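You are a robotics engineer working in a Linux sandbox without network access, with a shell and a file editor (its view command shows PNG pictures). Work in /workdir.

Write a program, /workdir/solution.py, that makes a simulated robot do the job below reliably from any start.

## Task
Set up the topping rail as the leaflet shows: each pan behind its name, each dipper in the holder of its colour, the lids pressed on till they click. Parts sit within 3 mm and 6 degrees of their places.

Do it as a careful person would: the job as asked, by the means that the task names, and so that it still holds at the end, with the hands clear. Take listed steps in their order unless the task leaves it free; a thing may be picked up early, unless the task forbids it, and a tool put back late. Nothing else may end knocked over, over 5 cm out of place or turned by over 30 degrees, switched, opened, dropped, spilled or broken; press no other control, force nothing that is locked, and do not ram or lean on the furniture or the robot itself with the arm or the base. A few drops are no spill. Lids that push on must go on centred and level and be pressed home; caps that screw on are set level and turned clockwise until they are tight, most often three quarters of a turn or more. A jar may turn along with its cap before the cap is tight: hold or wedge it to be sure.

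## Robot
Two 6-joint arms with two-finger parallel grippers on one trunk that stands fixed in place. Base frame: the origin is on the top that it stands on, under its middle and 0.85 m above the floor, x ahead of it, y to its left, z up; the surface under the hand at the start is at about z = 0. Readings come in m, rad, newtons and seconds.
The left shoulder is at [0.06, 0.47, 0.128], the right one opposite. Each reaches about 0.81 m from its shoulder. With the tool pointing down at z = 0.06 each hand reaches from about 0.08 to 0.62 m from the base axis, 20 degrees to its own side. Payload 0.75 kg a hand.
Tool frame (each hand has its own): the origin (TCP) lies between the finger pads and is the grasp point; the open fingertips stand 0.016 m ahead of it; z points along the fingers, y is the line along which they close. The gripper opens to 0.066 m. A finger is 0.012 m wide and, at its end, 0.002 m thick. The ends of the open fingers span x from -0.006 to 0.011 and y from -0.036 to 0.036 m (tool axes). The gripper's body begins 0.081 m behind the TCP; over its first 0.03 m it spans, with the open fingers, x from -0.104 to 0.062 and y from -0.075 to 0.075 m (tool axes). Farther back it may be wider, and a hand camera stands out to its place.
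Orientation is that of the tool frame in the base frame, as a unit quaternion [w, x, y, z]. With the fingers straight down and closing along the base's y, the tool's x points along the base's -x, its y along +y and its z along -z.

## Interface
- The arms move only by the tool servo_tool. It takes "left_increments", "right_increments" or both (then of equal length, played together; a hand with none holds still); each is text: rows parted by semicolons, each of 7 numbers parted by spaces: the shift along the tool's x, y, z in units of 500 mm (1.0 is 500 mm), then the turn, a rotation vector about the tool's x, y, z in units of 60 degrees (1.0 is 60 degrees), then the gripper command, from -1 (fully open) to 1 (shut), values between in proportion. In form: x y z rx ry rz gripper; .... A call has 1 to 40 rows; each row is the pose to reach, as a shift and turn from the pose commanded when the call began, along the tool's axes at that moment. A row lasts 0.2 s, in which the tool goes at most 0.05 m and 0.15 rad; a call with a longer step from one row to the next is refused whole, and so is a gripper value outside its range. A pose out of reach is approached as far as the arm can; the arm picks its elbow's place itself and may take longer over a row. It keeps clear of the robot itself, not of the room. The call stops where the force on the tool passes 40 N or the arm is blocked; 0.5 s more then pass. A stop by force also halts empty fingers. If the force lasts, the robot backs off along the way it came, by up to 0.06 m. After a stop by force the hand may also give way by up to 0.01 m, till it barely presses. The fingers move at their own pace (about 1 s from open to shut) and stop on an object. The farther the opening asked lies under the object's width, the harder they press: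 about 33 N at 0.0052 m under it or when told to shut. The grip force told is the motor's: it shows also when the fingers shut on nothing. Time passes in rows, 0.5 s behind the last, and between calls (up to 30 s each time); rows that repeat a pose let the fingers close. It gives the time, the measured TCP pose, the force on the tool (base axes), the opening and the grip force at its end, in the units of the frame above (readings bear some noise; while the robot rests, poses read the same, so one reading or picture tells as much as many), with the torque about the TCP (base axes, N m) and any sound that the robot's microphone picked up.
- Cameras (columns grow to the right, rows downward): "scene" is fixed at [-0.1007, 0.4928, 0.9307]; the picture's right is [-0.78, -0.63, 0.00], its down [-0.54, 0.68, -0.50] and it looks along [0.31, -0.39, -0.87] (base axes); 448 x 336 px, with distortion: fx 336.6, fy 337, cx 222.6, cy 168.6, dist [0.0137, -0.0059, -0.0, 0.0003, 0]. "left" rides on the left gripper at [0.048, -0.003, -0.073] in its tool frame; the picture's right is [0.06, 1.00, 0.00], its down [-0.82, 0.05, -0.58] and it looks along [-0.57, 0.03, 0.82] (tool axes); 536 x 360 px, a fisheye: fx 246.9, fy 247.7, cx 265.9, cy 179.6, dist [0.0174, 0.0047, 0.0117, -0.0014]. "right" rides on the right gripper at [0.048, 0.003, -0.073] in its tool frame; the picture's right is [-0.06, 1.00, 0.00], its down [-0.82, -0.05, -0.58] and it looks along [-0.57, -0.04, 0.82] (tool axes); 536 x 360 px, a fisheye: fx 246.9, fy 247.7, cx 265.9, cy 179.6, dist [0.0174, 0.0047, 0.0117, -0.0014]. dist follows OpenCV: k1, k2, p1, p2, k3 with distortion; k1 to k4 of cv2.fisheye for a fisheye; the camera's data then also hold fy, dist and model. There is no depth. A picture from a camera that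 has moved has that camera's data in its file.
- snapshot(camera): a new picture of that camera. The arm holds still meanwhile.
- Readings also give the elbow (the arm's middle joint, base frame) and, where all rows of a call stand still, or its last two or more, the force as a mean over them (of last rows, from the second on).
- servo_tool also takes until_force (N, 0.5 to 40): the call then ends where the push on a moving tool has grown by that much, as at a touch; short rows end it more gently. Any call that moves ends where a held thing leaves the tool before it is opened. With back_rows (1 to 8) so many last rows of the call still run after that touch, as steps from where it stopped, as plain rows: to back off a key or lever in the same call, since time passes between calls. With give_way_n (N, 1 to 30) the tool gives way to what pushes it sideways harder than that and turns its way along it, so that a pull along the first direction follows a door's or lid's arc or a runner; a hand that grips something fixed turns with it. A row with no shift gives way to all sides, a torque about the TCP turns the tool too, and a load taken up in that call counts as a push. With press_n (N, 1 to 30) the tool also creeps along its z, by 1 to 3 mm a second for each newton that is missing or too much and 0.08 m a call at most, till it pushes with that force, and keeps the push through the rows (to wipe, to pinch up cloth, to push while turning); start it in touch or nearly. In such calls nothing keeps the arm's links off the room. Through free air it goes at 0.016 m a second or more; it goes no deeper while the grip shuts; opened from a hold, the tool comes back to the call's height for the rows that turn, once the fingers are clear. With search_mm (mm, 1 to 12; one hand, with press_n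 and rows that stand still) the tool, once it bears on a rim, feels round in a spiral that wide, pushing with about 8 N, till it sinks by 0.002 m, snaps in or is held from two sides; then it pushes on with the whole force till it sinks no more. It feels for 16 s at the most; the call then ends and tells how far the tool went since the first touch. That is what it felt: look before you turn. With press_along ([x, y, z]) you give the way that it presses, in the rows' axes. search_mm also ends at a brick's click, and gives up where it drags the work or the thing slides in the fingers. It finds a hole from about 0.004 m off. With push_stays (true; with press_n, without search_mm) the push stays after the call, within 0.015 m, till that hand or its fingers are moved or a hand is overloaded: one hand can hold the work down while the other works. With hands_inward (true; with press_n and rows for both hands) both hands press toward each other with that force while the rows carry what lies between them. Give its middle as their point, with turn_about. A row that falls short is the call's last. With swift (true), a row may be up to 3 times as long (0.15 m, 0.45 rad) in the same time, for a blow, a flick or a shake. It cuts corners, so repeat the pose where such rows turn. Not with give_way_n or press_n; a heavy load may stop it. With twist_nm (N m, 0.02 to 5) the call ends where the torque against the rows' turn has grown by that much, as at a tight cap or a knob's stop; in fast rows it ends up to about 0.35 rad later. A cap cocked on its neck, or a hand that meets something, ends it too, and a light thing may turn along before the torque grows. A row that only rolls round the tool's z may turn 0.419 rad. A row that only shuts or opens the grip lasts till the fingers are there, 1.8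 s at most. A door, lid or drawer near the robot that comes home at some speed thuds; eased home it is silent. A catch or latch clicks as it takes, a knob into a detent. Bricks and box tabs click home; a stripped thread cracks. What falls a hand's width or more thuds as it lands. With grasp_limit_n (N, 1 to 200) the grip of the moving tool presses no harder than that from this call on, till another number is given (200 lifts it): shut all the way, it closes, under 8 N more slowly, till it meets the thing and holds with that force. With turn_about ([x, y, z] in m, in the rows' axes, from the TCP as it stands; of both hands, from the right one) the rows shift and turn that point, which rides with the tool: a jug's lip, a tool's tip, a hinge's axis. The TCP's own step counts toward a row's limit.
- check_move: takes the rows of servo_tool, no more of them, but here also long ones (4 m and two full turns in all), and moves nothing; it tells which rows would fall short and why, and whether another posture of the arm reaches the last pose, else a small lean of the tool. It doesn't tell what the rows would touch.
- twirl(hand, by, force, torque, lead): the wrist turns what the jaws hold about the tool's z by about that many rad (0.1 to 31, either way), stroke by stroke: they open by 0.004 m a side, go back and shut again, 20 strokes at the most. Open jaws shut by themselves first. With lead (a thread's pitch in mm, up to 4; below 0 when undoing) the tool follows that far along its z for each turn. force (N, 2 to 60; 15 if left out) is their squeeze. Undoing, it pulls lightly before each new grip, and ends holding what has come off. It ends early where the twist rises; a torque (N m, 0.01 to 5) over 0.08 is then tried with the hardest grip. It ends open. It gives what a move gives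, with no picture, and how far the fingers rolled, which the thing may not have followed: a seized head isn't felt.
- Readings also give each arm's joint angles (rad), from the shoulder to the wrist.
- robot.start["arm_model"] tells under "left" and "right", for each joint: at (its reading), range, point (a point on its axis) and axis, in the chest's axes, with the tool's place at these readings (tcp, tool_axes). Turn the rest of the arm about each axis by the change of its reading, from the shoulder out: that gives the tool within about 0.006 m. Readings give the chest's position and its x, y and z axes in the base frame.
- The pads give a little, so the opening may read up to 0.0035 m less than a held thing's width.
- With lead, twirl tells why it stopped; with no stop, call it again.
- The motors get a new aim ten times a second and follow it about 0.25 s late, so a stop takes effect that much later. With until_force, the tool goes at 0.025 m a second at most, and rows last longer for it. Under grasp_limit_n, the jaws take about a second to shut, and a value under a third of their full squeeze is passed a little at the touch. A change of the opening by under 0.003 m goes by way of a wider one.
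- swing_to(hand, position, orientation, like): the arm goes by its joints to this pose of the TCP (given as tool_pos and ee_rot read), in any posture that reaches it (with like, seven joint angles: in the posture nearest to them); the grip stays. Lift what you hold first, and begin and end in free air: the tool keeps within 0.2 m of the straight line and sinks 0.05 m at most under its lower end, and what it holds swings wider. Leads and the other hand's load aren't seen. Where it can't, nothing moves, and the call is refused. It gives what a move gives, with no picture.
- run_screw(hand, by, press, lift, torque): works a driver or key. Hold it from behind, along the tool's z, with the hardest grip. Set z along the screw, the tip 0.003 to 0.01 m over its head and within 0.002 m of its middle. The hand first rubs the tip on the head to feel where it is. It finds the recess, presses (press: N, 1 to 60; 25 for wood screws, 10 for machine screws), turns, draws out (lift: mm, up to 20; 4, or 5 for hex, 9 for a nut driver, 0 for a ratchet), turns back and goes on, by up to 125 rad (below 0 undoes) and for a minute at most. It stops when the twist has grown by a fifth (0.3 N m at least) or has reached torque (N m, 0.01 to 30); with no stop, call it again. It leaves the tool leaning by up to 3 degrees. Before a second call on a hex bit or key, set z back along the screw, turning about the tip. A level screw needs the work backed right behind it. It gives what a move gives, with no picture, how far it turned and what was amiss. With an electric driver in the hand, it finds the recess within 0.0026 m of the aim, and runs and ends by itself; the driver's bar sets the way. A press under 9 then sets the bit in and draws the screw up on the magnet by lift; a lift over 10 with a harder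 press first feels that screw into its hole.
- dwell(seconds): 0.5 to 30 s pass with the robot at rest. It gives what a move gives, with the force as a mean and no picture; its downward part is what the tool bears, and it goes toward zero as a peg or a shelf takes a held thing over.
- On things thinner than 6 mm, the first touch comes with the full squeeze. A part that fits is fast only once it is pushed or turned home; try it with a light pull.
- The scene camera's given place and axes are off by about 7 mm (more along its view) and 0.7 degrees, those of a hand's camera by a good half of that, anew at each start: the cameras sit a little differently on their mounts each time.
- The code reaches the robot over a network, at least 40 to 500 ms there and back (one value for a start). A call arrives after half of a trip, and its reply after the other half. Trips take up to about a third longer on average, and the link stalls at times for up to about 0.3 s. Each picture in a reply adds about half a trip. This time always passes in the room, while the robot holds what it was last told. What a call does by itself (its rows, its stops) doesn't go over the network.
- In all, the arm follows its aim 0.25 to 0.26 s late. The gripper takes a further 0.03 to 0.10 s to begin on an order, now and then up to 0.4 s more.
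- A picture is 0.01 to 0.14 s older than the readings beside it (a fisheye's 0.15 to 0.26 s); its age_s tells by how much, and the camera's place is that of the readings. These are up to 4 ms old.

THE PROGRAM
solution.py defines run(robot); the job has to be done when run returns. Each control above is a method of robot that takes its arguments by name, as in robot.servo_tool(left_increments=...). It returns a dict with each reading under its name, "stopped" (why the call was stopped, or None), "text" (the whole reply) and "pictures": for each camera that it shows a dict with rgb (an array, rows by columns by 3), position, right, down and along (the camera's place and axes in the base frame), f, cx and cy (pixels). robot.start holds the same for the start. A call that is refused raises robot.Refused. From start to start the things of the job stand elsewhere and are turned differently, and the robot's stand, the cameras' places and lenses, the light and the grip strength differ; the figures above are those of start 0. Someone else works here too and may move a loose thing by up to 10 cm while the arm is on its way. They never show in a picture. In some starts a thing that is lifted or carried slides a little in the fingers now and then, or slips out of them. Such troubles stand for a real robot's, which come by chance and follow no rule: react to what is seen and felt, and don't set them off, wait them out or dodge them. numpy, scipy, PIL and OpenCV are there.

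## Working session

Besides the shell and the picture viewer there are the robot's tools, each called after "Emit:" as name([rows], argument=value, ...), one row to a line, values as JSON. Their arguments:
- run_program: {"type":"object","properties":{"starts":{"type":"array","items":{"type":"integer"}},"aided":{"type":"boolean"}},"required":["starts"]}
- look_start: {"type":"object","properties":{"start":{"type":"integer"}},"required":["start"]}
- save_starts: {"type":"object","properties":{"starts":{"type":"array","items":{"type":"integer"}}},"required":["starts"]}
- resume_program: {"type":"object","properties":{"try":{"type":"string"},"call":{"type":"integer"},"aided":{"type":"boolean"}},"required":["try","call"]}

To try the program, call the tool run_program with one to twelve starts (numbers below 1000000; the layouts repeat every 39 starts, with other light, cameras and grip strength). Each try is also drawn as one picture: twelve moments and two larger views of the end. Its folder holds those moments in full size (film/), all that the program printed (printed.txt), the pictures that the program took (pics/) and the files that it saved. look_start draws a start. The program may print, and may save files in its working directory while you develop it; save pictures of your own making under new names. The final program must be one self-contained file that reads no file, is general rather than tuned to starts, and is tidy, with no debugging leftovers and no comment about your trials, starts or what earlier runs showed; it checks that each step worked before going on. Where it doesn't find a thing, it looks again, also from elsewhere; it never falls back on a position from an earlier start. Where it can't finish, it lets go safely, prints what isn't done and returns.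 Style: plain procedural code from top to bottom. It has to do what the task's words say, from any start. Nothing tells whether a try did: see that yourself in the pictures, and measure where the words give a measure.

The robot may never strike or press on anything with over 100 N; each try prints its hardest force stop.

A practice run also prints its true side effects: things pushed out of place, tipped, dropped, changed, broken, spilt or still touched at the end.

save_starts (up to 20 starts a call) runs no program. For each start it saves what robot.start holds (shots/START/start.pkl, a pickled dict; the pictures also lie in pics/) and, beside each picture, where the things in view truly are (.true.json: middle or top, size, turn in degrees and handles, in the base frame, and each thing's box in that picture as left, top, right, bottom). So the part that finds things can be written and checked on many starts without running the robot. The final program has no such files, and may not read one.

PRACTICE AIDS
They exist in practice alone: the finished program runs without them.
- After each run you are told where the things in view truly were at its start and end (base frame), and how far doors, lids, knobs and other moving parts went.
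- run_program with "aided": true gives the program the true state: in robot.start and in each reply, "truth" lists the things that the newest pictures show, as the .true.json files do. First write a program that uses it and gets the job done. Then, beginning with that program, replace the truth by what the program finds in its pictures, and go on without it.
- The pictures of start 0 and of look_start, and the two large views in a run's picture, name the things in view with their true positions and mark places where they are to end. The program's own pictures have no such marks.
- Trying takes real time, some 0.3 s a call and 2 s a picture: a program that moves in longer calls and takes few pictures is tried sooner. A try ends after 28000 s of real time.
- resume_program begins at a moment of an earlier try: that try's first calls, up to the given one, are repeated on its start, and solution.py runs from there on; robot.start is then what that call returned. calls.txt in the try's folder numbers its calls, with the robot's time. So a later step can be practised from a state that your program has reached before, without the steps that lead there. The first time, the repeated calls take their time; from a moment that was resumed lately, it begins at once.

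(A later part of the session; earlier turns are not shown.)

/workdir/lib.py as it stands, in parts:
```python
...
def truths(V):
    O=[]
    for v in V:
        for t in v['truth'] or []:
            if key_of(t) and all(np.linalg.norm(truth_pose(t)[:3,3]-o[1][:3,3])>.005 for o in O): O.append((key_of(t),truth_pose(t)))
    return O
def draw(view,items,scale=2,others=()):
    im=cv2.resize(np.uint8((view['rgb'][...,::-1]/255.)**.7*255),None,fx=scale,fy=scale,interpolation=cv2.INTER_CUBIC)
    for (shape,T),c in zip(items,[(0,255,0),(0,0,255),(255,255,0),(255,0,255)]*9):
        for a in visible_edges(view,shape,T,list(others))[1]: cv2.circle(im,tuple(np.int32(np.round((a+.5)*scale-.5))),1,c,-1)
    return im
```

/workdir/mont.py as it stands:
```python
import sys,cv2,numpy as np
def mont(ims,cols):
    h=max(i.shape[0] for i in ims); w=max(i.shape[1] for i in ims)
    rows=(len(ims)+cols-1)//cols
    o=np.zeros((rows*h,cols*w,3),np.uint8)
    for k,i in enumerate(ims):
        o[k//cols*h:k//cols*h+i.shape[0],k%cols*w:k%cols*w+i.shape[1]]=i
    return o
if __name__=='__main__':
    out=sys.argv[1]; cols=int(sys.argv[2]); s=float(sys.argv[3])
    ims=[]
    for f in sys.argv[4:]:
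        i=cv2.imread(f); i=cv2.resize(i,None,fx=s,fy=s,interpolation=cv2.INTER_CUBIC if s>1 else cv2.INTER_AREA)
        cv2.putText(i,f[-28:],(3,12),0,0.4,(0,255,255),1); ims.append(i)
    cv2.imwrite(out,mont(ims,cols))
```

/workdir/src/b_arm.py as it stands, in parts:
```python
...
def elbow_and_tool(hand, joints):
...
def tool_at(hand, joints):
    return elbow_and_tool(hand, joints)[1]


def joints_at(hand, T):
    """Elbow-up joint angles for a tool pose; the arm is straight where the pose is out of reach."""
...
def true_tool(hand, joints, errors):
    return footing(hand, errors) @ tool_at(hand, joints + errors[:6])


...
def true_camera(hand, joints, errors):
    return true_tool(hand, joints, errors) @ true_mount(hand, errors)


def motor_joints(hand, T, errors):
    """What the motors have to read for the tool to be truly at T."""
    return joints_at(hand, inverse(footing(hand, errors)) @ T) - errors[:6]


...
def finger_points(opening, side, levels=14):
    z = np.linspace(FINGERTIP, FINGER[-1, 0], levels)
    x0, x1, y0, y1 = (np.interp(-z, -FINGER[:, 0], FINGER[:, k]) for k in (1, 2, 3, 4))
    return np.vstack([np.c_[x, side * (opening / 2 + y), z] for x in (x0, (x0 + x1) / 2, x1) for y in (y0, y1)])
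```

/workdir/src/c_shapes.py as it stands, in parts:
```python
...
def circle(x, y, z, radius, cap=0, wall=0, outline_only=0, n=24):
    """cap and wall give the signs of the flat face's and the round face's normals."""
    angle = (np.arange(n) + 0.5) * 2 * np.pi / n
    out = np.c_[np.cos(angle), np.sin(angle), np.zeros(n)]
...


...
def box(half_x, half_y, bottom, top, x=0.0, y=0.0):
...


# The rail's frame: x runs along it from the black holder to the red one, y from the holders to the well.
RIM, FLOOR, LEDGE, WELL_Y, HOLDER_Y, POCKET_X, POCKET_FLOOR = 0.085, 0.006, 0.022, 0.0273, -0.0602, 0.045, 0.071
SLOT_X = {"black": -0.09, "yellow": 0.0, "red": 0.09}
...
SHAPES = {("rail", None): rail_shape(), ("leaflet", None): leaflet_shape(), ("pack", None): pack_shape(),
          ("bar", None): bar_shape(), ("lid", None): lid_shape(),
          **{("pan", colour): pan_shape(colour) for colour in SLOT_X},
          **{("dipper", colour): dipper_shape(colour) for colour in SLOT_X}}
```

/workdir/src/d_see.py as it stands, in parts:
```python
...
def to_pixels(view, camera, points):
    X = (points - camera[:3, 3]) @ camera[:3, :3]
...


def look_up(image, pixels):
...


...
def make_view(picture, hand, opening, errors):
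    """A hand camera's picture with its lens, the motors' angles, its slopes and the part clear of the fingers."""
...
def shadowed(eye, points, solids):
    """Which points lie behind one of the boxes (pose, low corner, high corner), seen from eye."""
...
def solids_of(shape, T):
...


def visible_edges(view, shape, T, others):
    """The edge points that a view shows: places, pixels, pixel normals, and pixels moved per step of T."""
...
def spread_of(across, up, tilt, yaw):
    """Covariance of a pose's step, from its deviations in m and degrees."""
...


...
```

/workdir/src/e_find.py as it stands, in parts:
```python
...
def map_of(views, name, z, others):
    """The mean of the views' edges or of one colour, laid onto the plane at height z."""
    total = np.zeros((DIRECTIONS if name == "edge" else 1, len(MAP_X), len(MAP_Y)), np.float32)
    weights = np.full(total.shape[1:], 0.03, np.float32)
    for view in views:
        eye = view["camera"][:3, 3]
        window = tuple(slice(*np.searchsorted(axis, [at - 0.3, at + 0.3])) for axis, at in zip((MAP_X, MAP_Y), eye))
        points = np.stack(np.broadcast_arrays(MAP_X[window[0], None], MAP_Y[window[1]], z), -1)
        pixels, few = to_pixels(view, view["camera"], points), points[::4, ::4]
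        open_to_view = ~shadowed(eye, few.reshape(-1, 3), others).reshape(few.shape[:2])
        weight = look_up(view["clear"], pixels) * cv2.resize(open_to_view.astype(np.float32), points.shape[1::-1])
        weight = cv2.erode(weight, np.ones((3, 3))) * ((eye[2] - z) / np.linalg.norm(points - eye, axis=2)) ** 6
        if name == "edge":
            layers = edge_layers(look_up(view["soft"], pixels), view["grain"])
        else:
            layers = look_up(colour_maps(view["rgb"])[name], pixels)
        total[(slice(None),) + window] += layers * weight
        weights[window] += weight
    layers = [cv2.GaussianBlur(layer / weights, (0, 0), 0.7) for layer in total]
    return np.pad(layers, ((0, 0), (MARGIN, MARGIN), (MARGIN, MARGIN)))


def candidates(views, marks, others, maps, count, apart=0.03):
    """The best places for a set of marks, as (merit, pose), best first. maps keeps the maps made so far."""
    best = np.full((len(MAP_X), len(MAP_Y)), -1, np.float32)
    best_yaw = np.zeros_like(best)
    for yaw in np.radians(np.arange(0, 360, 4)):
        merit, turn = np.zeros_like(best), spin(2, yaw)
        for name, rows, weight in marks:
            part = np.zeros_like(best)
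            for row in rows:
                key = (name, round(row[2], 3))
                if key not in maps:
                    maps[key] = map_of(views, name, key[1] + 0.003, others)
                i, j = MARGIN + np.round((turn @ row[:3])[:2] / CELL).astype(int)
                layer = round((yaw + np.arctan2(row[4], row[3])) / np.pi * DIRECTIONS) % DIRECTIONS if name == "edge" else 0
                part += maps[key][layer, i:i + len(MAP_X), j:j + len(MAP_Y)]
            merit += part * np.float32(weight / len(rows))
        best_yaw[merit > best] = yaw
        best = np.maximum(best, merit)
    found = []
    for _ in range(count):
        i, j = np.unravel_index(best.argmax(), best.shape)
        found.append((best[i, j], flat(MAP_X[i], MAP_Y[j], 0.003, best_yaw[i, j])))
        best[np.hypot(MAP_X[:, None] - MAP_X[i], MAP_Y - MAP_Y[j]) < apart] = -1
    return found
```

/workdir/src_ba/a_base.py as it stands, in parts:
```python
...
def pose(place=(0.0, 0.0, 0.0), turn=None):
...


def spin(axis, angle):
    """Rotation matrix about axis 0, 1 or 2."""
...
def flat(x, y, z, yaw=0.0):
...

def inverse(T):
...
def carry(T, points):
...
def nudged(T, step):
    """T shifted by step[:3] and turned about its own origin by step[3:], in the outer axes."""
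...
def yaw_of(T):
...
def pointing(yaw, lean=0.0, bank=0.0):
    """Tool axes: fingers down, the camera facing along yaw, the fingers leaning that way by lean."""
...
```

View /workdir/v/a.png

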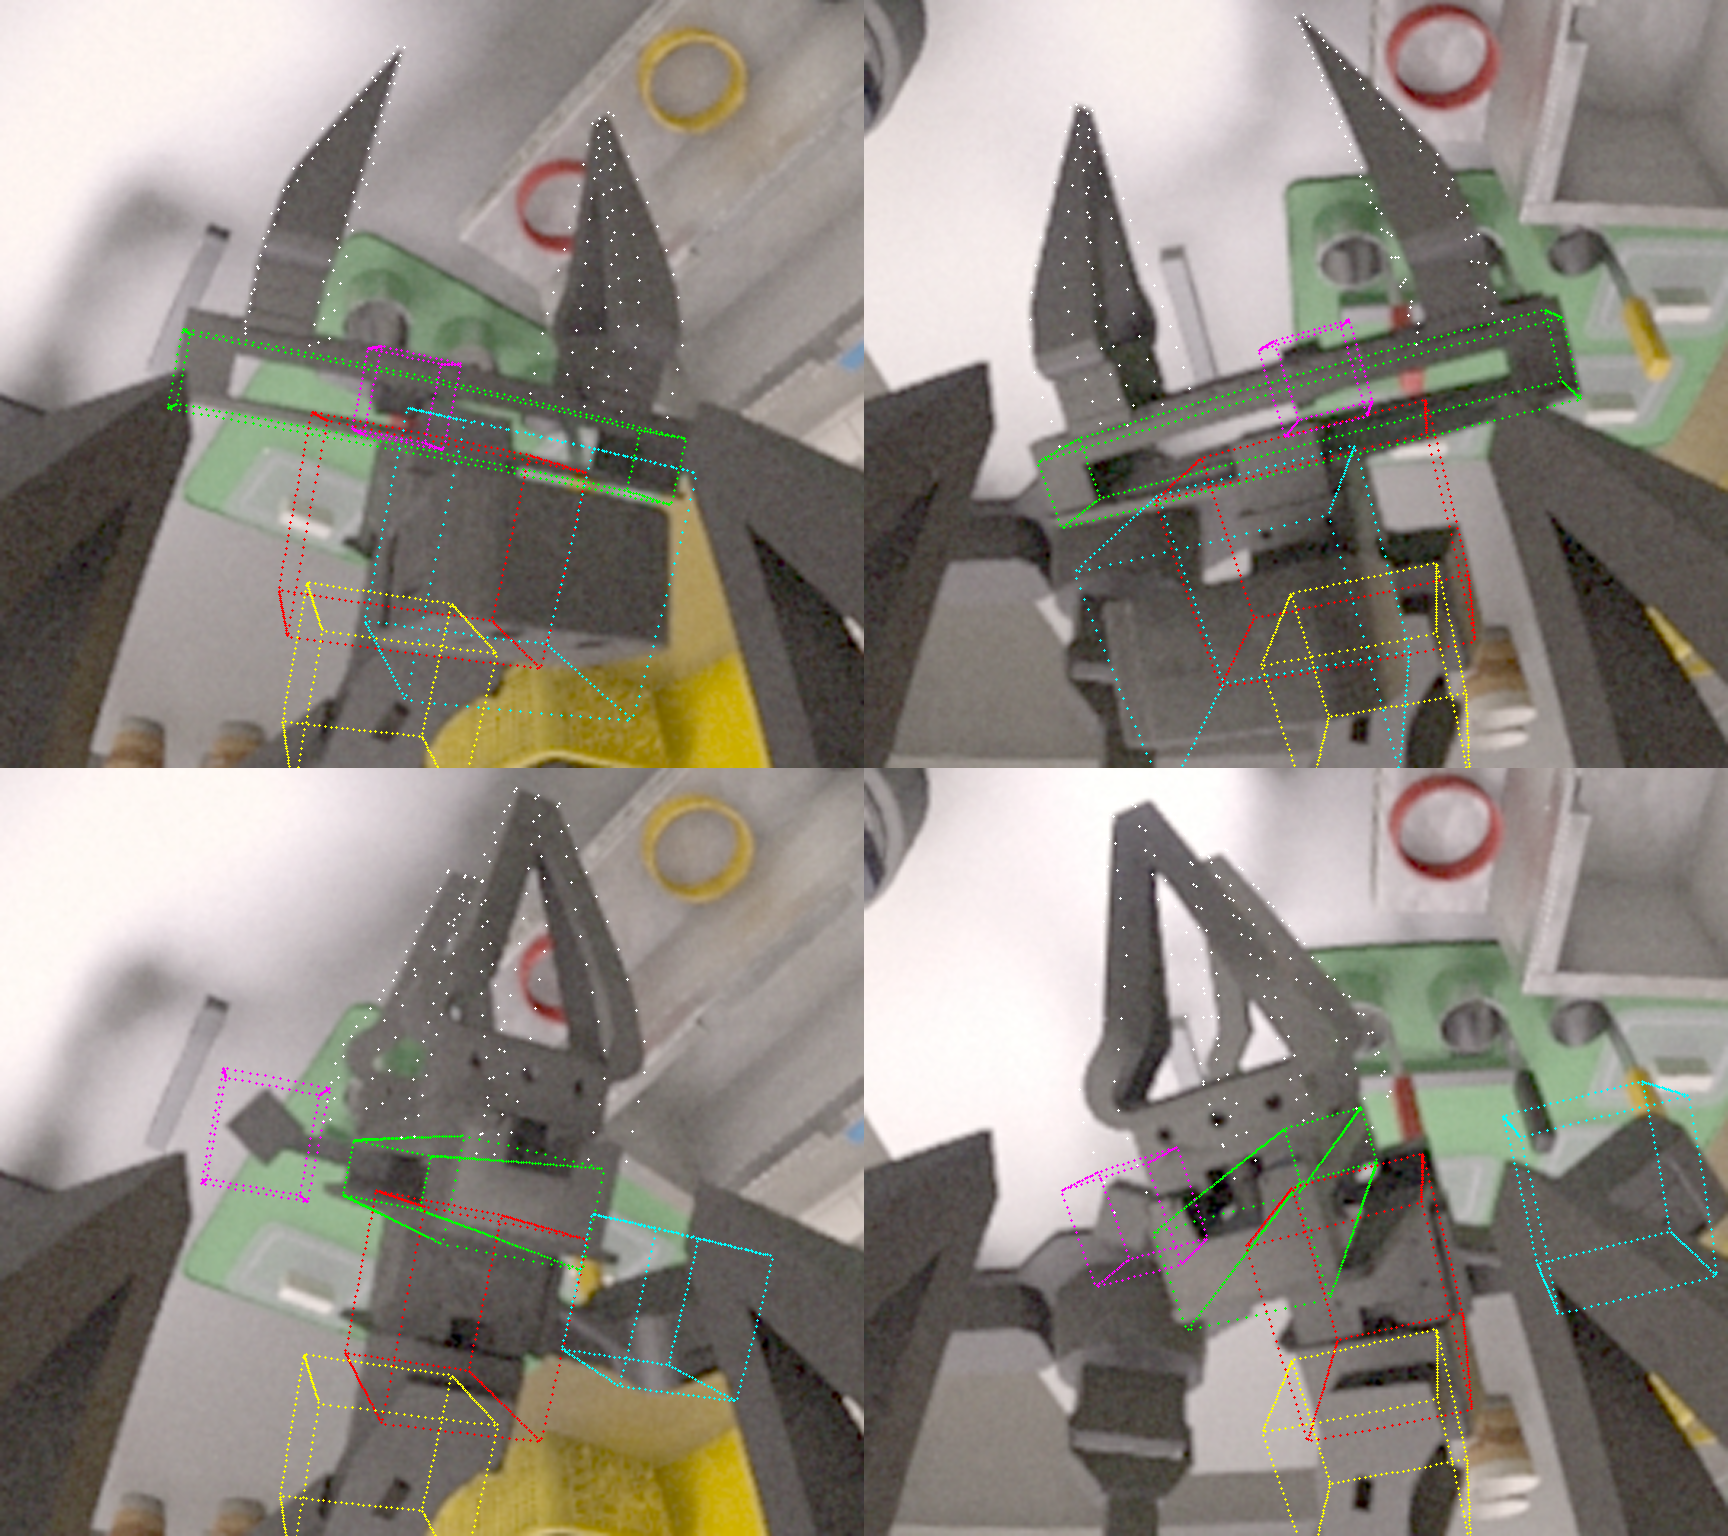

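```bash
cd /workdir
cat > src/f_move.py <<'EOF'
# ---------------------------------------------------------------- room for the hand

def shell(low, high, step=0.016):
    axes = [np.linspace(a, b, max(2, int(np.ceil((b - a) / step)) + 1)) for a, b in zip(low, high)]
    grid = np.stack(np.meshgrid(*axes), -1).reshape(-1, 3)
    return grid[((grid == low) | (grid == high)).any(1)]


HAND_BODY = np.vstack([shell(*part) for part in (box(0.016, 0.075, -0.1, -0.074), box(0.028, 0.03, -0.15, -0.095, -0.01),
                                                 box(0.033, 0.022, -0.135, -0.09, -0.072),
                                                 box(0.02, 0.011, -0.097, -0.069, 0.041))])
PARKED = {hand: pose((0.27, 0.47 * SIDE[hand], 0.27), pointing(0)) for hand in HANDS}
MAST = (pose(), *box(0.15, 0.048, 0, 1.0, -0.102))
COUNTER = (pose(), *box(2, 2, -1, 0))
FEET = [(flat(*SHOULDER[hand][:2], 0, yaw), *part) for hand in HANDS for yaw in (0, np.pi / 4)
        for part in (box(0.1, 0.04, 0, 0.02), box(0.04, 0.1, 0, 0.02), box(0.07, 0.03, 0, 0.15), box(0.03, 0.07, 0, 0.15))]


def stacked(solids):
    """Boxes as arrays of axes, middles and half sizes."""
    return (np.array([T[:3, :3] for T, _, _ in solids]), np.array([carry(T, (a + b) / 2) for T, a, b in solids]),
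            np.array([(b - a) / 2 for _, a, b in solids]))


def distances(points, boxes):
    """Each point's distance from the nearest box (below zero inside); far boxes count as 0.05 m away."""
    axes, middles, halves = boxes
    low, high = points.min(0), points.max(0)
    reach = (np.abs(axes) @ halves[..., None])[..., 0] + (high - low) / 2 + 0.05
    near = (np.abs(middles - (low + high) / 2) < reach).all(1)
    beyond = np.abs((points - middles[near, None]) @ axes[near]) - halves[near, None]
    return (np.linalg.norm(np.maximum(beyond, 0), axis=2) + np.minimum(beyond.max(2), 0)).min(0, initial=0.05)


def obstacles(job, hand, but=None):
    """Everything but one thing that this hand must keep off, with the other arm parked."""
    solids = [MAST, COUNTER, (pose(), *box(0.22, 0.085, 0.13, 0.7, 0.16, -0.47 * SIDE[hand]))] + FEET
    solids += [(thing["pose"], *part) for thing in job["things"] if thing is not but for part in thing["shape"]["solid"]]
    return stacked(solids)


def finger_room(T, opening, boxes):
    return distances(carry(T, np.vstack([finger_points(opening, side) for side in (-1, 1)])), boxes).min()


def arm_room(job, hand, T, boxes):
    """Clearance of the hand's body, the wrist and the forearm."""
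    elbow = elbow_and_tool(hand, motor_joints(hand, T, job["errors"][hand]))[0]
    wrist = carry(T, [0, 0, -WRIST_TO_TCP])
    links = np.vstack([carry(T, [0, 0, -0.17]), np.linspace(wrist, elbow, 9)[:7]])
    return min(distances(carry(T, HAND_BODY), boxes).min(), distances(links, boxes).min() - 0.033)


def strain(job, hand, T):
    """How awkward a pose is for the arm: 0 when easy, infinite when out of reach."""
    joints = motor_joints(hand, T, job["errors"][hand])
    if np.minimum(joints - JOINT_LOW, JOINT_HIGH - joints).min() < 0.1 or joints[2] < 0.55 or joints[4] < 0.3:
        return np.inf
    return 4 * max(0.0, 1 - joints[2]) ** 2 + max(0.0, 0.7 - joints[4])


# ---------------------------------------------------------------- ways

def polar(job, hand, T):
    """A pose as bearing and distance from the shoulder, height, roll (the wrist's way round) and lean."""
    x, y = T[:2, 3] - SHOULDER[hand][:2]
    M, bearing = T[:3, :3] @ pointing(0), np.arctan2(y, x)
    wrist = SIDE[hand] * motor_joints(hand, T, job["errors"][hand])[5]
    roll = wrist + (yaw_of(M) - bearing - wrist + np.pi) % (2 * np.pi) - np.pi
    return np.r_[bearing, np.hypot(x, y), T[2, 3], roll, Rotation.from_matrix(spin(2, -yaw_of(M)) @ M).as_rotvec()[:2]]


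def from_polar(hand, p):
    place = np.r_[SHOULDER[hand][:2] + p[1] * np.array([np.cos(p[0]), np.sin(p[0])]), p[2]]
    return pose(place, spin(2, p[0] + p[3]) @ Rotation.from_rotvec([p[4], p[5], 0]).as_matrix() @ pointing(0))


def way_through(hand, stops, stride=0.03):
    way = []
    for a, b in zip(stops, stops[1:]):
        d = b - a
        rows = max(np.linalg.norm([d[0] * max(a[1], b[1]), d[1], d[2]]) / stride,
                   np.linalg.norm([d[0] + d[3], d[4], d[5]]) / 0.125, abs(d[3]) / 0.15, 1)
        way += [from_polar(hand, p) for p in np.linspace(a, b, int(np.ceil(rows)) + 1)[1:]]
    return way


def find_way(job, hand, start, goal, boxes, opening, load=None):
    """Poses from start to goal that keep clear, with the load's points (tool frame) too; None if there are none."""
    def room(T):
        gaps = [arm_room(job, hand, T, boxes), finger_room(T, opening, boxes)]
        return min(gaps if load is None else gaps + [distances(carry(T, load), boxes).min()])

    ends = [polar(job, hand, T) for T in (start, goal)]
    least = [min(room(T), 0.016) - 0.003 for T in (start, goal)]
    hang = FINGERTIP if load is None else max(FINGERTIP, start[2, 3] - carry(start, load)[:, 2].min())
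    choices = [[]] + [[np.r_[p[0], min(p[1], radius), max(p[2], height + hang), p[3:]] for p in ends]
                      for height in (0.15, 0.12, 0.19) for radius in (1.0, 0.5, 0.44, 0.38)]
    for between in choices:
        way = way_through(hand, ends[:1] + between + ends[1:])
        if all(strain(job, hand, T) < np.inf for T in way) and all(
                room(T) >= min(0.013, *(gap_there + 0.2 * np.linalg.norm(T[:3, 3] - end[:3, 3])
                                        for gap_there, end in zip(least, (start, goal)))) for T in way):
            return way
    return None


# ---------------------------------------------------------------- moving
# The joints stick, so each is aimed a little beyond its goal, and farther while it stays short.

STICKING = np.array([4, 12, 8, 4, 6, 5]) * 1e-3
CLOSE_ENOUGH = np.array([0.5, 0.6, 0.8, 1.5, 1.5, 2.0]) * 1e-3


class Trouble(Exception):
    """A step that didn't work."""


def call(job, control, **arguments):
    reply = getattr(job["robot"], control)(**arguments)
    job["reading"].update(reply)
    return reply


def read_pose(job, hand):
    w, x, y, z = job["reading"][hand + "_ee_rot"]
    return pose(job["reading"][hand + "_tool_pos"], Rotation.from_quat([x, y, z, w]).as_matrix())


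def read_joints(job, hand):
    return joints_at(hand, nudged(read_pose(job, hand), job["offset"][hand]))


def read_opening(job, hand):
    return job["reading"][hand + "_grip_width"]


def tool_now(job, hand):
    return true_tool(hand, read_joints(job, hand), job["errors"][hand])


def play(job, hand, aims, **options):
    """Sends the motors through these poses. Gives the reason of a stop, or None."""
    rows, last = [], job["aim"][hand]
    for aim in aims:
        step = gap(aim, last)
        count = int(max(np.linalg.norm(step[:3]) / 0.048, np.linalg.norm(step[3:]) / 0.145)) + 1
        rows += [nudged(last, step * (k + 1) / count) for k in range(count)]
        last = aim
    grip = np.clip(1 - 2 * job["opening"][hand] / WIDEST, -1, 1)
    for first in range(0, len(rows), 20):
        steps = [gap(inverse(job["aim"][hand]) @ T, pose()) for T in rows[first:first + 20]]
        text = ";".join(" ".join(f"{v:.5f}" for v in (*s[:3] / 0.5, *np.degrees(s[3:]) / 60, grip)) for s in steps)
        stopped = call(job, "servo_tool", **{hand + "_increments": text}, **options)["stopped"]
        job["aim"][hand] = rows[first:first + 20][-1]
        if stopped:
            note("STOP", hand, stopped, job["reading"]["text"]) #dbg
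            job["aim"][hand] = read_pose(job, hand)
            job["goal"][hand] = tool_now(job, hand)
            return stopped
    return None


def follow(job, hand, way, pause=0):
    """Moves the tool through true poses."""
    joints = [motor_joints(hand, T, job["errors"][hand]) for T in way]
    now = read_joints(job, hand)
    pull, short = joints_at(hand, job["aim"][hand]) - now, joints[-1] - (joints[-2] if len(way) > 1 else now)
    lead = np.sign(short) * np.clip(pull * np.sign(short), 0.6 * STICKING, 3 * STICKING)
    if np.abs(joints[-1] - now).max() > 0.15:
        lead = np.sign(short) * 0.6 * STICKING
    lead = np.where(np.abs(joints[-1] - now) < CLOSE_ENOUGH, 0.5 * np.clip(pull, -STICKING, STICKING), lead)
    job["goal"][hand] = way[-1]
    stopped = play(job, hand, [tool_at(hand, q + lead) for q in joints + joints[-1:] * pause])
    if stopped:
        raise Trouble(f"the {hand} arm was stopped: {stopped}")


def slide(job, hand, goal, stride=0.012):
    """A short, straight move."""
    start = job["goal"][hand]
    step = gap(goal, start)
    count = int(max(np.linalg.norm(step[:3]) / stride, np.linalg.norm(step[3:]) / 0.08)) + 1
    follow(job, hand, [nudged(start, step * (k + 1) / count) for k in range(count)])


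def settle(job, hand, goal, within=0.001, tries=8):
    """Moves to goal and corrects until the tool is there. Tells whether it is."""
    for _ in range(tries):
        slide(job, hand, goal)
        miss = gap(goal, tool_now(job, hand))
        note("  settle", miss * 1e3) #dbg
        if max(np.linalg.norm(miss[:2]), 0.6 * abs(miss[2]), 0.1 * np.linalg.norm(miss[3:])) < within:
            return True
    return False


def set_opening(job, hand, opening):
    job["opening"][hand] = opening
    if play(job, hand, [job["aim"][hand]] * 2):
        raise Trouble(f"the {hand} fingers were stopped")


def go(job, hand, goal):
    """Takes a hand to a pose round whatever is in the way, after parking the other one."""
    other = HANDS[hand == "left"]
    if goal is not PARKED[hand] and job["goal"][other] is not PARKED[other]:
        go(job, other, PARKED[other])
    held = job["held"][hand]
    load = carry(held["in_hand"], held["shape"]["hull"]) if held else None
    way = find_way(job, hand, job["goal"][hand], goal, obstacles(job, hand, held), read_opening(job, hand), load)
    if way is None:
        raise Trouble(f"no free way for the {hand} hand")
    follow(job, hand, way[:-1] + [goal], pause=2)


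def look(job, hand):
    picture = call(job, "snapshot", camera=hand)["pictures"][hand]
    view = make_view(picture, hand, read_opening(job, hand), job["errors"][hand])
    offset = gap(tool_at(hand, view["joints"]), read_pose(job, hand))
    job["offset"][hand] = 0.7 * job["offset"][hand] + 0.3 * offset
    view["call"] = job["robot"].count #dbg
    return view


EOF
cat > src/g_survey.py <<'EOF'
# ---------------------------------------------------------------- calibration on the rail

RAIL = SHAPES["rail", None]
SIGHTING_NOISE = np.diag([0.0003 ** 2] * 3 + [0.0012 ** 2] * 3)


def rail_by_rings(view):
    """The rail's pose in one view of an uncalibrated camera, found from its red and yellow holders."""
    ring, hole = circle(0, 0, 0.027, 0.0225), np.vstack([circle(0, 0, 0.027, r, n=8) for r in (0.008, 0.036)])
    red, yellow = (candidates([view], [(colour, ring, 1), (colour, hole, -1)], [], {}, 4, yaws=[0])
                   for colour in ("red", "yellow"))
    fits = []
    for red_merit, at_red in red:
        for yellow_merit, at_yellow in yellow:
            x, y = (at_red - at_yellow)[:2, 3]
            if min(red_merit, yellow_merit) > 0.25 and abs(np.hypot(x, y) - 0.09) < 0.014:
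                guess = flat(*at_yellow[:2, 3], 0, np.arctan2(y, x)) @ pose((0, -HOLDER_Y, 0))
                fits.append(fit([view], RAIL, guess, spread_of(0.004, 0.01, 3, 2.5)))
    return max(fits, key=lambda found: found[2], default=(None, None, 0.0))


def rail_slopes(hand, joints, errors, seen):
    """How the rail's pose as a camera sees it changes with all that is calibrated."""
    base, J = true_camera(hand, joints, errors) @ seen, np.zeros((6, 37))
    for k, step in enumerate(1e-5 * np.eye(17)):
        J[:, 17 * HANDS.index(hand) + k] = gap(true_camera(hand, joints, errors + step) @ seen, base) / 1e-5
    J[[0, 1, 5], [34, 35, 36]] = -1
    return base, J


def calibrate(job, rail, sightings):
    """Fits both arms' errors and the rail's pose to the sightings. Gives their covariance and each misfit."""
    stiffness = np.r_[ERROR_SIZES, ERROR_SIZES, 1, 1, 1] ** -2.0
    for _ in range(5):
        H, misfits = np.diag(stiffness), []
        pull = -stiffness * np.r_[job["errors"]["left"], job["errors"]["right"], 0, 0, 0]
        for hand, joints, seen, information in sightings:
            there, J = rail_slopes(hand, joints, job["errors"][hand], seen)
            miss, W = gap(there, rail["pose"]), np.linalg.solve(np.eye(6) + information @ SIGHTING_NOISE, information)
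            misfits.append(miss @ W @ miss)
            W = W / (1 + misfits[-1] / 20)
            H, pull = H + J.T @ W @ J, pull - J.T @ W @ miss
        step = np.linalg.solve(H, pull)
        job["errors"] = {hand: job["errors"][hand] + step[17 * k:17 * k + 17] for k, hand in enumerate(HANDS)}
        rail["pose"] = nudged(rail["pose"], np.r_[step[34:36], 0, 0, 0, step[36]])
    return np.linalg.inv(H), np.array(misfits)


def camera_at(place, axes):
    """The tool pose that has the camera at this place."""
    return pose(np.array(place) - axes @ [0.048, 0, -0.073], axes)


def viewpoints(job, hand, target, count, distances_away, seed):
    """Safe poses of varied roll and lean from which the hand's camera sees a point."""
    random, boxes, found = np.random.default_rng(seed), obstacles(job, hand), []
    for k in range(count):
        for attempt in range(200):
            roll = 2 * np.pi * (k + random.uniform(-0.02, 0.02) * attempt + 0.5) / count - np.pi
            bearing = np.arctan2(*(target - SHOULDER[hand])[1::-1])
            axes = pointing(bearing + roll, random.uniform(-0.5, 0.3), random.uniform(-0.35, 0.35))
            sight = axes @ spin(1, -random.uniform(0.2, 0.4)) @ UP
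            T = camera_at(target - random.uniform(*distances_away) * sight, axes)
            if (T[2, 3] > 0.165 and strain(job, hand, T) < 0.4 and arm_room(job, hand, T, boxes) > 0.03
                    and overreach(job, T) < max(0.0, target[0] - back_line(job)) + 0.001):
                found.append(T)
                break
    return found


def back_line(job):
    """Whatever isn't part of the job stands at the back of the counter, in line with the leaflet."""
    return min((thing["pose"][0, 3] - 0.03 for thing in job["things"] if thing["kind"] == "leaflet"), default=0.47)


def overreach(job, T):
    points = carry(T, HAND_BODY)
    return max(0.0, points[points[:, 2] < 0.36, 0].max(initial=0.0) - back_line(job))


def tour(job, hand, poses):
    """Views from as many of the poses as the hand can get to."""
    for T in poses:
        if strain(job, hand, T) < np.inf:
            try:
                go(job, hand, T)
            except Trouble as trouble:
                note("tour", trouble) #dbg
                continue
            yield look(job, hand)


def new_thing(kind, colour, T):
    return {"kind": kind, "colour": colour, "shape": SHAPES[kind, colour], "pose": T, "place": None}


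def learn_arms(job):
    """Finds the rail and calibrates each arm on pictures of it. Gives the pictures."""
    views, sightings, rail, covariance = [], [], None, None
    for hand in HANDS:
        good = 0
        for attempt in range(5):
            middle = carry(rail["pose"], [0, 0, 0.04]) if rail else np.array([0.32, -0.04 + 0.04 * attempt, 0.04])
            for view in tour(job, hand, viewpoints(job, hand, middle, 5, (0.22, 0.33), attempt)):
                views.append(view)
                share = 0.0
                if any(sighting[0] == hand for sighting in sightings):
                    J = rail_slopes(hand, view["joints"], job["errors"][hand], inverse(view["camera"]) @ rail["pose"])[1]
                    T, information, share = fit([view], RAIL, rail["pose"], 2 * J @ covariance @ J.T + 9 * SIGHTING_NOISE)
                if share < 0.6:
                    T, information, share = rail_by_rings(view)
                note("cal", hand, view["call"], share) #dbg
                if share >= 0.6:
                    if rail is None:
                        rail = new_thing("rail", None, flat(*T[:2, 3], 0, yaw_of(T)))
                        job["things"].append(rail)
                    sightings.append((hand, view["joints"], inverse(view["camera"]) @ T, information))
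                    covariance, misfits = calibrate(job, rail, sightings)
                    good = sum(sighting[0] == hand and misfit < 25 for sighting, misfit in zip(sightings, misfits))
            if good >= 9:
                break
        if good < 5:
            raise Trouble(f"the {hand} camera didn't find the rail")
    note("misfits", misfits, "rail", rail["pose"][:2, 3], np.degrees(yaw_of(rail["pose"])), job["errors"]["left"] * 1e3, job["errors"]["right"] * 1e3) #dbg
    job["rail"] = rail
    return [dict(view, camera=true_camera(view["hand"], view["joints"], job["errors"][view["hand"]])) for view in views]


# ---------------------------------------------------------------- the survey

# Where the camera goes (x, y, z) and the hand's yaw and lean in degrees.
SURVEY = {"left": [(0.27, 0.10, 0.35, 0, -15), (0.37, 0.12, 0.30, 20, 0), (0.36, 0.30, 0.34, 0, -15),
                   (0.25, 0.40, 0.34, 0, -15), (0.17, 0.25, 0.33, -60, -25), (0.10, 0.24, 0.33, -130, -20),
                   (0.17, 0.06, 0.33, -160, -20), (0.33, 0.09, 0.30, -110, -15)],
          "right": [(0.27, -0.11, 0.35, 0, -15), (0.38, -0.13, 0.30, -20, 0), (0.47, -0.32, 0.33, 0, -10),
                    (0.40, -0.56, 0.33, 0, -15), (0.28, -0.52, 0.33, -20, -20), (0.28, -0.32, 0.33, 30, -20),
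                    (0.12, -0.28, 0.33, 130, -20), (0.14, -0.10, 0.33, 160, -20), (0.33, -0.13, 0.30, 110, -15)]}
WANTED = {("leaflet", None): 1, **{("pan", colour): 1 for colour in SLOT_X}, ("pack", None): 2, ("lid", None): 3,
          **{("dipper", colour): 1 for colour in SLOT_X}, ("bar", None): 2}


def survey_poses(hand, shift=0.0):
    return [camera_at((x - shift, y, z), pointing(np.radians(yaw) + 10 * shift, np.radians(lean)))
            for x, y, z, yaw, lean in SURVEY[hand]]


def screens(job, but=None):
    """The opaque boxes of all things but one."""
    return [solid for thing in job["things"] if thing is not but for solid in solids_of(thing["shape"], thing["pose"])]


def best_views(views, shape, T, others, count=5):
    def worth(view):
        away = np.linalg.norm(view["camera"][:3, 3] - T[:3, 3])
        return len(visible_edges(view, shape, T, others)[0]) / away ** 2 if away < 0.6 else 0

    return sorted(views, key=worth)[-count:]


def cap_first(views, T, others):
    """An ice pack's pose, turned so that its x points to the white cap."""
    votes = []
    for end in (T, T @ flat(0, 0, 0, np.pi)):
        votes.append(0.0)
        points = carry(end, [[0.059, y, 0.015] for y in (-0.002, 0.002, -0.015, 0.015)])
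        for view in views:
            pixels = to_pixels(view, view["camera"], points)[:, None]
            blocks = others + solids_of(SHAPES["pack", None], T)
            if look_up(view["clear"], pixels).min() > 0.99 and not shadowed(view["camera"][:3, 3], points, blocks).any():
                tone = look_up(view["soft"], pixels)[:, 0]
                votes[-1] += np.abs(tone[:2].mean(0) - tone[2:].mean(0)).mean()
    note("cap", votes) #dbg
    return T if votes[0] >= votes[1] else T @ flat(0, 0, 0, np.pi)


def search(job, views):
    """Adds the wanted things that the views show and that aren't known yet. Gives the kinds still missing."""
    maps, missing = {}, []
    for (kind, colour), wanted in WANTED.items():
        wanted -= sum((thing["kind"], thing["colour"]) == (kind, colour) for thing in job["things"])
        if wanted == 0:
            continue
        shape, others, found = SHAPES[kind, colour], screens(job), []
        taken = stacked([MAST] + FEET + [(thing["pose"], *part) for thing in job["things"]
                                         for part in thing["shape"]["solid"]])
        for merit, T in candidates(views, shape["marks"], solids_of(RAIL, job["rail"]["pose"]), maps, 25):
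            if merit < 0.5 or len(found) > wanted + 3 or distances(carry(T, shape["core"]), taken).min() < 0:
                continue
            tall = kind in ("dipper", "leaflet")
            spread = spread_of(0.003, 0.003, 3 if kind == "pack" else 0.5, 6 if tall else 3)
            T, _, share = fit(best_views(views, shape, T, others), shape, T, spread, others)
            note("  cand", kind, colour, T[:3, 3] * 1e3, round(np.degrees(yaw_of(T))), "%.2f %.2f" % (merit, share)) #dbg
            if merit + share > (1.1 if kind == "leaflet" else 1.3):
                found.append((merit + share, T))
        for _, T in sorted(found, key=lambda entry: -entry[0]):
            twin = any(np.linalg.norm(thing["pose"][:2, 3] - T[:2, 3]) < 0.02 for thing in job["things"])
            if wanted and not twin:
                job["things"].append(new_thing(kind, colour, cap_first(views, T, others) if kind == "pack" else T))
                wanted -= 1
        missing += [(kind, colour)] * wanted
    return missing


EOF
python3 - <<'EOF'
s=open('/workdir/src/e_find.py').read()
s=s.replace('def candidates(views, marks, others, maps, count, apart=0.03):','def candidates(views, marks, others, maps, count, yaws=range(0, 360, 4)):').replace('np.radians(np.arange(0, 360, 4))','np.radians(yaws)').replace('< apart]','< 0.03]')
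s=s.replace('open_to_view = ~shadowed(eye, few.reshape(-1, 3), others).reshape(few.shape[:2])','open_to_view = ~shadowed(eye, few.reshape(-1, 3), others).reshape(few.shape[:2])')
open('/workdir/src/e_find.py','w').write(s)
s=open('/workdir/src/f_move.py').read()
a=s.index('def shell');b=s.index('HAND_BODY')
sh=s[a:b];s=s[:a]+s[b:];open('/workdir/src/f_move.py','w').write(s)
s=open('/workdir/src/c_shapes.py').read()
s=s.replace("# The rail's frame",sh+"# The rail's frame")
s=s.rstrip()+'''
for entry in SHAPES.values():
    entry["hull"] = np.vstack([shell(low, high, 0.02) for low, high in entry["solid"]])
    entry["core"] = np.vstack([shell(0.8 * low + 0.2 * high, 0.2 * low + 0.8 * high, 0.02) for low, high in entry["solid"]])


'''
open('/workdir/src/c_shapes.py','w').write(s)
EOF
cat >> lib.py <<'EOF'
def note(*a):
    if VERB: print(*a)
VERB=True
EOF
cat > t.py <<'EOF'
import lib
from lib import *
E=pickle.load(open('errs.pkl','rb'))
for s in map(int,sys.argv[1:]):
    V=data.views(f'007_start{s}');O=truths(V);t=time.time();rail=[T for k,T in O if k[0]=='rail'][0];out=[]
    for v in V:
        if v['tag']=='scan':
            w=make_view(v['pic'],v['cam'],v['w'],np.zeros(17));T,_,sh=rail_by_rings(w)
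            if T is not None: g=gap(true_camera(v['cam'],w['joints'],E[s,v['cam']])@inverse(w['camera'])@T,rail);out.append('%.2f(%.0f %.1f)'%(sh,np.linalg.norm(g[:3])*1e3,np.linalg.norm(g[3:])*57))
    print(s,'rings',*out,'%.0fs'%(time.time()-t));t=time.time()
    views=[make_view(v['pic'],v['cam'],v['w'],E[s,v['cam']]) for v in V if v['tag']=='scan'];job={'things':[new_thing('rail',None,rail)]};job['rail']=job['things'][0]
    lib.VERB=s in(40,60);print('missing',search(job,views),'%.0fs'%(time.time()-t));out=[]
    for th in job['things'][1:]:
        G=min([G for kk,G in O if kk[0]==th['kind']],key=lambda G:np.linalg.norm(G[:2,3]-th['pose'][:2,3]));g=gap(th['pose'],G)[:3]*1e3;a=np.degrees(yaw_of(th['pose'])-yaw_of(G));m=360 if th['kind'] in('pack','dipper') else 180
        out.append('%s(%.1f %.1f %.0f)'%(th['kind'],np.hypot(*g[:2]),g[2],(a+m/2)%m-m/2))
    print(*out)
EOF
export OMP_NUM_THREADS=1 OPENBLAS_NUM_THREADS=1; python3 t.py 40 41 42 46 & python3 t.py 60 58 67 74 > /tmp/o; wait; cat /tmp/o
```

```text
40 rings 0.85(1 0.7) 0.82(1 0.5) 0.85(3 1.6) 0.87(1 0.5) 0.81(1 0.5) 0.83(1 0.4) 0.75(7 2.2) 3s
  cand leaflet None [520.8   43.35   4.17] -93 0.70 0.94
  cand leaflet None [521.99  69.35   4.85] -93 0.61 0.77
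  cand leaflet None [518.37   6.49   4.94] -93 0.60 0.74
  cand leaflet None [523.71 102.01   5.21] -93 0.56 0.77
  cand leaflet None [516.12 -28.61   5.58] -93 0.54 0.67
  cand pan black [388.07 200.55   5.42] -90 1.11 0.77
  cand pan black [ 645.65 -506.62    5.32] 93 0.70 0.62
  cand pan black [ 645.3  -539.39    6.9 ] 91 0.66 0.61
  cand pan black [ 649.12 -641.26    0.85] 88 0.64 0.54
  cand pan black [ 647.94 -573.82    1.67] 90 0.63 0.55
  cand pan black [ 649.94 -601.07   -1.32] -88 0.63 0.56
  cand pan black [399.66 228.77   3.34] 164 0.58 0.57
  cand pan black [ 647.44 -685.23    5.86] 92 0.57 0.69
  cand pan black [414.74 200.67   5.05] -90 0.54 0.60
  cand pan black [359.28 200.58   5.57] 90 0.53 0.58
  cand pan yellow [239.04 347.23   5.77] 85 1.08 0.79
  cand pan yellow [ 580.14 -579.78   -4.45] 1 0.74 0.68
  cand pan yellow [ 575.75 -609.22    4.06] 0 0.73 0.65
  cand pan yellow [ 579.36 -535.67   -3.41] -1 0.73 0.65
  cand pan yellow [ 574.96 -649.11    2.8 ] 162 0.68 0.64
  cand pan red [393.7  330.16   5.83] -91 1.20 0.83
  cand pan red [424.   328.88   5.74] -93 0.60 0.65
  cand pan red [359.08 331.44   5.78] 87 0.60 0.60
  cand pack None [273.61 212.     5.77] 88 1.02 0.80
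  cand pack None [114.06  31.49   0.27] 72 0.99 0.84
  cand pack None [270.82 177.5    5.98] 87 0.65 0.56
  cand pack None [104.57   1.38   0.81] 72 0.63 0.50
  cand pack None [124.73  63.18  -0.51] 71 0.62 0.56
cap [np.float32(74.73566), np.float32(15.393086)]
cap [np.float32(17.229465), np.float32(454.35767)]
  cand lid None [ 437.89 -298.97    6.16] 74 1.15 0.90
  cand lid None [ 280.95 -431.44    6.19] 13 1.13 0.90
  cand lid None [ 428.83 -423.57    6.45] -88 1.04 0.85
  cand dipper black [ 273.96 -253.55    5.91] -88 1.12 0.85
  cand dipper black [ 336.51 -251.47    5.36] 179 0.78 0.58
  cand dipper black [147.86 361.6    1.76] -22 0.77 0.51
  cand dipper black [ 299.43 -239.92   -0.93] 142 0.75 0.57
  cand dipper black [164.55 385.31  -1.22] 145 0.75 0.42
  cand dipper black [ 303.91 -262.64    4.71] 58 0.74 0.56
  cand dipper black [192.49 430.17   1.88] 110 0.73 0.42
  cand dipper black [187.82 475.71  -0.42] 115 0.72 0.39
  cand dipper black [ -25.16 -385.25    5.66] 121 0.72 0.27
  cand dipper black [-21.31 379.16   0.27] 77 0.71 0.41
  cand dipper black [ 401.68 -734.37   -0.17] 174 0.69 0.33
  cand dipper black [ 629.63 -470.49    3.52] 163 0.69 0.69
  cand dipper yellow [ 336.04 -251.53    6.05] -87 1.18 0.87
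  cand dipper yellow [ 369.75 -256.83    6.25] 71 0.84 0.65
  cand dipper yellow [ 365.13 -237.83    7.3 ] 137 0.82 0.58
  cand dipper yellow [ 627.61 -473.19    3.65] 63 0.74 0.54
  cand dipper yellow [ 626.26 -698.87    1.68] 31 0.69 0.64
  cand dipper yellow [ 661.44 -699.26    2.32] 83 0.68 0.59
  cand dipper yellow [ 622.74 -522.8     0.59] 16 0.67 0.60
  cand dipper yellow [ 588.39 -496.87    4.07] 12 0.64 0.54
  cand dipper yellow [ 614.21 -670.92    5.05] -153 0.63 0.63
  cand dipper yellow [ 692.99 -512.07    2.74] 180 0.62 0.49
  cand dipper yellow [ 576.21 -657.37    1.13] -176 0.61 0.68
  cand dipper yellow [ 577.15 -614.92    0.12] 38 0.61 0.64
  cand dipper yellow [ 576.9  -550.02    4.61] 83 0.61 0.66
  cand dipper yellow [ 564.64 -507.09    0.68] 41 0.61 0.58
  cand dipper yellow [ 580.26 -689.76   -0.14] 17 0.60 0.70
  cand dipper red [ 212.14 -256.32    5.89] -89 1.18 0.89
  cand dipper red [ 237.54 -241.25    0.7 ] 151 0.79 0.58
  cand bar None [  62.04 -278.31    0.65] 54 1.05 0.84
  cand bar None [ 290.31 -335.06    5.91] 81 1.05 0.90
  cand bar None [ 152.94 -532.69   -5.28] 136 0.86 0.40
  cand bar None [ 657.41 -556.58   -1.61] 2 0.73 0.75
  cand bar None [ 635.01 -614.16    2.15] 1 0.69 0.77
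  cand bar None [ 659.37 -591.67   -2.79] 180 0.69 0.73
  cand bar None [ 123.19 -393.14    2.12] 39 0.68 0.55
  cand bar None [144.8   18.82   4.08] 162 0.66 0.54
  cand bar None [ 611.55 -650.48    4.29] -179 0.66 0.77
missing [] 47s
leaflet(1.2 4.2 -0) pan(0.6 -0.6 -0) pan(0.2 -0.2 -1) pan(0.3 -0.2 -0) pack(0.3 0.3 -0) pack(1.1 -0.2 -0) lid(0.1 0.2 0) lid(0.4 0.2 -0) lid(0.6 0.5 0) dipper(0.5 -0.1 0) dipper(0.5 0.1 1) dipper(0.8 -0.1 -1) bar(0.3 -0.1 -0) bar(0.3 0.6 0)
41 rings 0.83(1 0.5) 0.42(443 93.4) 0.87(0 0.5) 0.89(1 0.7) 0.86(1 0.4) 0.84(1 0.6) 0.83(1 1.2) 0.86(1 0.5) 3s
missing [] 46s
leaflet(0.5 4.3 0) pan(0.2 -0.0 0) pan(0.8 0.2 -0) pan(0.2 -0.5 0) pack(1.4 -0.4 -0) pack(1.7 -1.5 1) lid(0.5 0.8 -0) lid(0.6 -0.4 -0) lid(0.8 1.6 -0) dipper(0.3 0.0 -0) dipper(0.3 0.0 -1) dipper(0.7 -0.4 -1) bar(0.2 -0.8 -0) bar(0.9 -0.0 -1)
42 rings 0.82(1 0.4) 0.88(1 0.2) 0.87(1 0.3) 0.77(15 3.5) 0.87(1 0.2) 2s
missing [] 40s
leaflet(0.4 3.4 0) pan(0.3 -0.9 -0) pan(0.7 -0.3 -0) pan(0.3 -0.4 -0) pack(1.1 0.6 -0) pack(1.0 1.2 0) lid(0.4 0.4 0) lid(0.4 -0.3 0) lid(0.2 1.4 0) dipper(0.3 -0.9 -1) dipper(0.4 -0.5 1) dipper(0.9 -0.0 -4) bar(0.5 -0.7 0) bar(0.3 -0.8 0)
46 rings 0.86(1 0.5) 0.86(1 0.5) 0.85(1 0.4) 0.90(0 0.3) 0.87(1 0.5) 0.91(1 0.4) 2s
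missing [] 35s
leaflet(0.8 4.0 0) pan(0.8 -0.5 0) pan(0.6 0.0 0) pan(0.4 0.1 0) pack(0.8 1.5 -0) pack(1.6 1.7 -0) lid(0.5 0.0 0) lid(0.4 0.5 -0) lid(0.4 0.0 -0) dipper(0.4 -0.1 1) dipper(0.4 -0.3 1) dipper(0.2 -0.1 -1) bar(0.3 -0.9 1) bar(0.6 -0.0 -1)
60 rings 0.87(1 0.4) 0.87(1 0.4) 0.82(3 5.4) 0.85(1 0.2) 0.82(2 1.1) 0.84(0 0.4) 3s
  cand leaflet None [559.22  44.11   4.24] -95 0.92 0.94
  cand leaflet None [561.26  70.92   4.96] -95 0.76 0.80
  cand leaflet None [555.46   8.86   4.95] -95 0.73 0.78
  cand leaflet None [566.56 111.49   2.93] -95 0.69 0.76
  cand leaflet None [551.9  -28.07   5.22] -95 0.65 0.74
  cand pan black [409.55 274.91   5.64] 86 0.94 0.89
  cand pan yellow [277.19 444.5    5.96] -163 1.13 0.80
  cand pan yellow [285.54 415.91   6.58] 16 0.59 0.59
  cand pan yellow [ 640.49 -657.38    2.95] 52 0.58 0.62
  cand pan yellow [267.86 474.01   6.71] 17 0.58 0.65
  cand pan yellow [ 629.36 -611.32    6.69] -90 0.56 0.67
  cand pan yellow [250.58 449.99   5.1 ] 87 0.55 0.50
  cand pan yellow [ 664.18 -677.37    2.65] 49 0.54 0.60
  cand pan yellow [ 676.58 -408.02    7.62] -88 0.53 0.58
  cand pan yellow [ 629.84 -578.22    6.33] -88 0.53 0.68
  cand pan yellow [307.89 443.96   6.1 ] 79 0.53 0.47
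  cand pan yellow [ 685.14 -285.59    7.66] 88 0.51 0.39
  cand pan yellow [ 623.12 -630.5    -4.44] 1 0.50 0.68
  cand pan yellow [ 675.53 -369.43    2.94] 79 0.50 0.45
  cand pan red [411.17 407.95   6.14] 77 1.15 0.80
  cand pan red [442.97 401.06   5.06] 77 0.59 0.59
  cand pan red [381.28 415.5    5.56] -104 0.58 0.52
  cand pack None [284.48 308.5    6.67] 84 1.02 0.74
  cand pack None [146.43 -37.75  -0.02] -127 0.99 0.92
  cand pack None [279.04 283.47  13.42] 84 0.66 0.54
  cand pack None [164.62 -13.6    0.56] 53 0.62 0.56
  cand pack None [127.31 -62.76   0.37] 52 0.62 0.54
cap [np.float32(5.4914217), np.float32(93.26708)]
cap [np.float32(35.403645), np.float32(358.78415)]
  cand lid None [ 432.55 -236.03    6.19] 90 1.11 0.89
  cand lid None [ 258.12 -348.04    6.45] -143 1.09 0.86
  cand lid None [ 432.96 -358.16    6.23] 90 1.08 0.86
  cand lid None [ 234.52 -367.14   -0.74] -179 0.55 0.46
  cand dipper black [ 284.28 -183.06    5.86] -91 1.04 0.91
  cand dipper black [ 346.67 -183.17    5.79] 60 0.76 0.54
  cand dipper black [-43.51 359.46   1.86] 4 0.74 0.31
  cand dipper black [ 90.15 331.82   0.56] -41 0.74 0.35
  cand dipper black [ 315.42 -170.24    4.81] 136 0.73 0.60
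  cand dipper black [ -40.9  -388.88    3.92] -130 0.71 0.40
  cand dipper black [299.1  377.03   0.69] 83 0.70 0.44
  cand dipper black [-39.76 397.59  -0.1 ] -176 0.68 0.34
  cand dipper yellow [ 346.32 -182.85    5.99] -91 1.22 0.87
  cand dipper yellow [ 379.76 -173.29    5.79] 120 0.80 0.60
  cand dipper yellow [ 606.68 -663.02    4.27] 144 0.62 0.65
  cand dipper yellow [ 602.49 -392.11    2.21] 164 0.60 0.44
  cand dipper yellow [ 712.22 -454.29   10.38] 40 0.59 0.63
  cand dipper yellow [ 578.77 -412.42    3.01] -65 0.58 0.44
  cand dipper yellow [ 605.35 -472.05    1.88] -60 0.58 0.64
  cand dipper yellow [ 679.94 -442.24    1.11] -87 0.57 0.64
  cand dipper yellow [ 620.92 -423.21    4.42] 69 0.56 0.53
  cand dipper red [ 221.99 -183.72    5.66] -90 1.16 0.87
  cand dipper red [ 253.29 -196.39    6.39] 52 0.77 0.61
  cand bar None [ 113.41 -212.13    1.62] 169 0.80 0.89
  cand bar None [491.1   46.17  -0.55] 21 0.77 0.82
  cand bar None [ 157.02 -527.64    8.91] 133 0.75 0.38
  cand bar None [ 60.59 366.8    6.09] 91 0.67 0.52
  cand bar None [176.06 -53.77   5.97] 143 0.66 0.55
  cand bar None [ 118.57 -392.98    0.86] 43 0.64 0.58
  cand bar None [  4.31 381.42   4.38] -115 0.61 0.39
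missing [] 43s
leaflet(0.5 4.2 -0) pan(0.5 -0.4 -0) pan(0.5 -0.0 0) pan(0.2 0.1 0) pack(0.7 -0.0 1) pack(1.5 0.7 -0) lid(0.5 0.2 0) lid(0.1 0.4 -0) lid(0.2 0.2 0) dipper(1.0 -0.1 -1) dipper(0.4 -0.0 -1) dipper(0.3 -0.3 -0) bar(0.4 1.6 0) bar(0.2 -0.6 1)
58 rings 0.83(1 0.2) 0.74(8 4.5) 0.87(1 0.4) 0.84(1 0.4) 0.82(0 0.1) 0.83(1 0.3) 0.81(1 0.4) 2s
missing [] 42s
leaflet(2.1 4.2 0) pan(0.3 -0.9 0) pan(0.3 -0.6 0) pan(0.6 -1.5 0) pack(1.4 0.7 0) pack(1.1 0.9 -0) lid(0.0 -0.2 0) lid(0.5 0.2 -0) lid(0.5 0.3 0) dipper(0.3 -0.5 1) dipper(0.1 -0.7 -1) dipper(0.7 -0.7 -2) bar(0.7 -0.6 0) bar(1.7 -1.0 0)
67 rings 0.81(1 0.5) 0.85(1 0.5) 0.86(1 0.4) 2s
missing [] 40s
leaflet(1.2 4.7 -0) pan(0.4 0.1 -0) pan(0.4 -0.3 -1) pan(0.6 0.2 -0) pack(0.8 0.7 1) pack(1.4 1.2 0) lid(0.4 0.8 0) lid(1.1 0.2 -0) lid(0.3 0.3 0) dipper(0.6 -1.2 -0) dipper(0.6 -0.3 2) dipper(0.9 -0.5 -0) bar(1.1 -0.7 0) bar(0.6 -0.5 0)
74 rings 0.83(0 0.4) 0.85(1 0.5) 0.89(0 0.6) 0.86(0 0.5) 0.87(1 0.4) 0.87(1 0.9) 0.85(1 0.4) 3s
missing [] 38s
leaflet(1.1 3.4 0) pan(0.2 -0.2 -0) pan(0.6 -0.2 -0) pan(0.3 -0.5 -0) pack(0.8 1.2 0) pack(0.5 0.6 -0) lid(0.2 0.3 0) lid(0.3 0.7 0) lid(0.3 0.1 1) dipper(0.4 0.0 -1) dipper(0.9 -0.3 -2) dipper(0.9 0.1 -1) bar(0.8 1.0 0) bar(0.8 0.4 1)
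```

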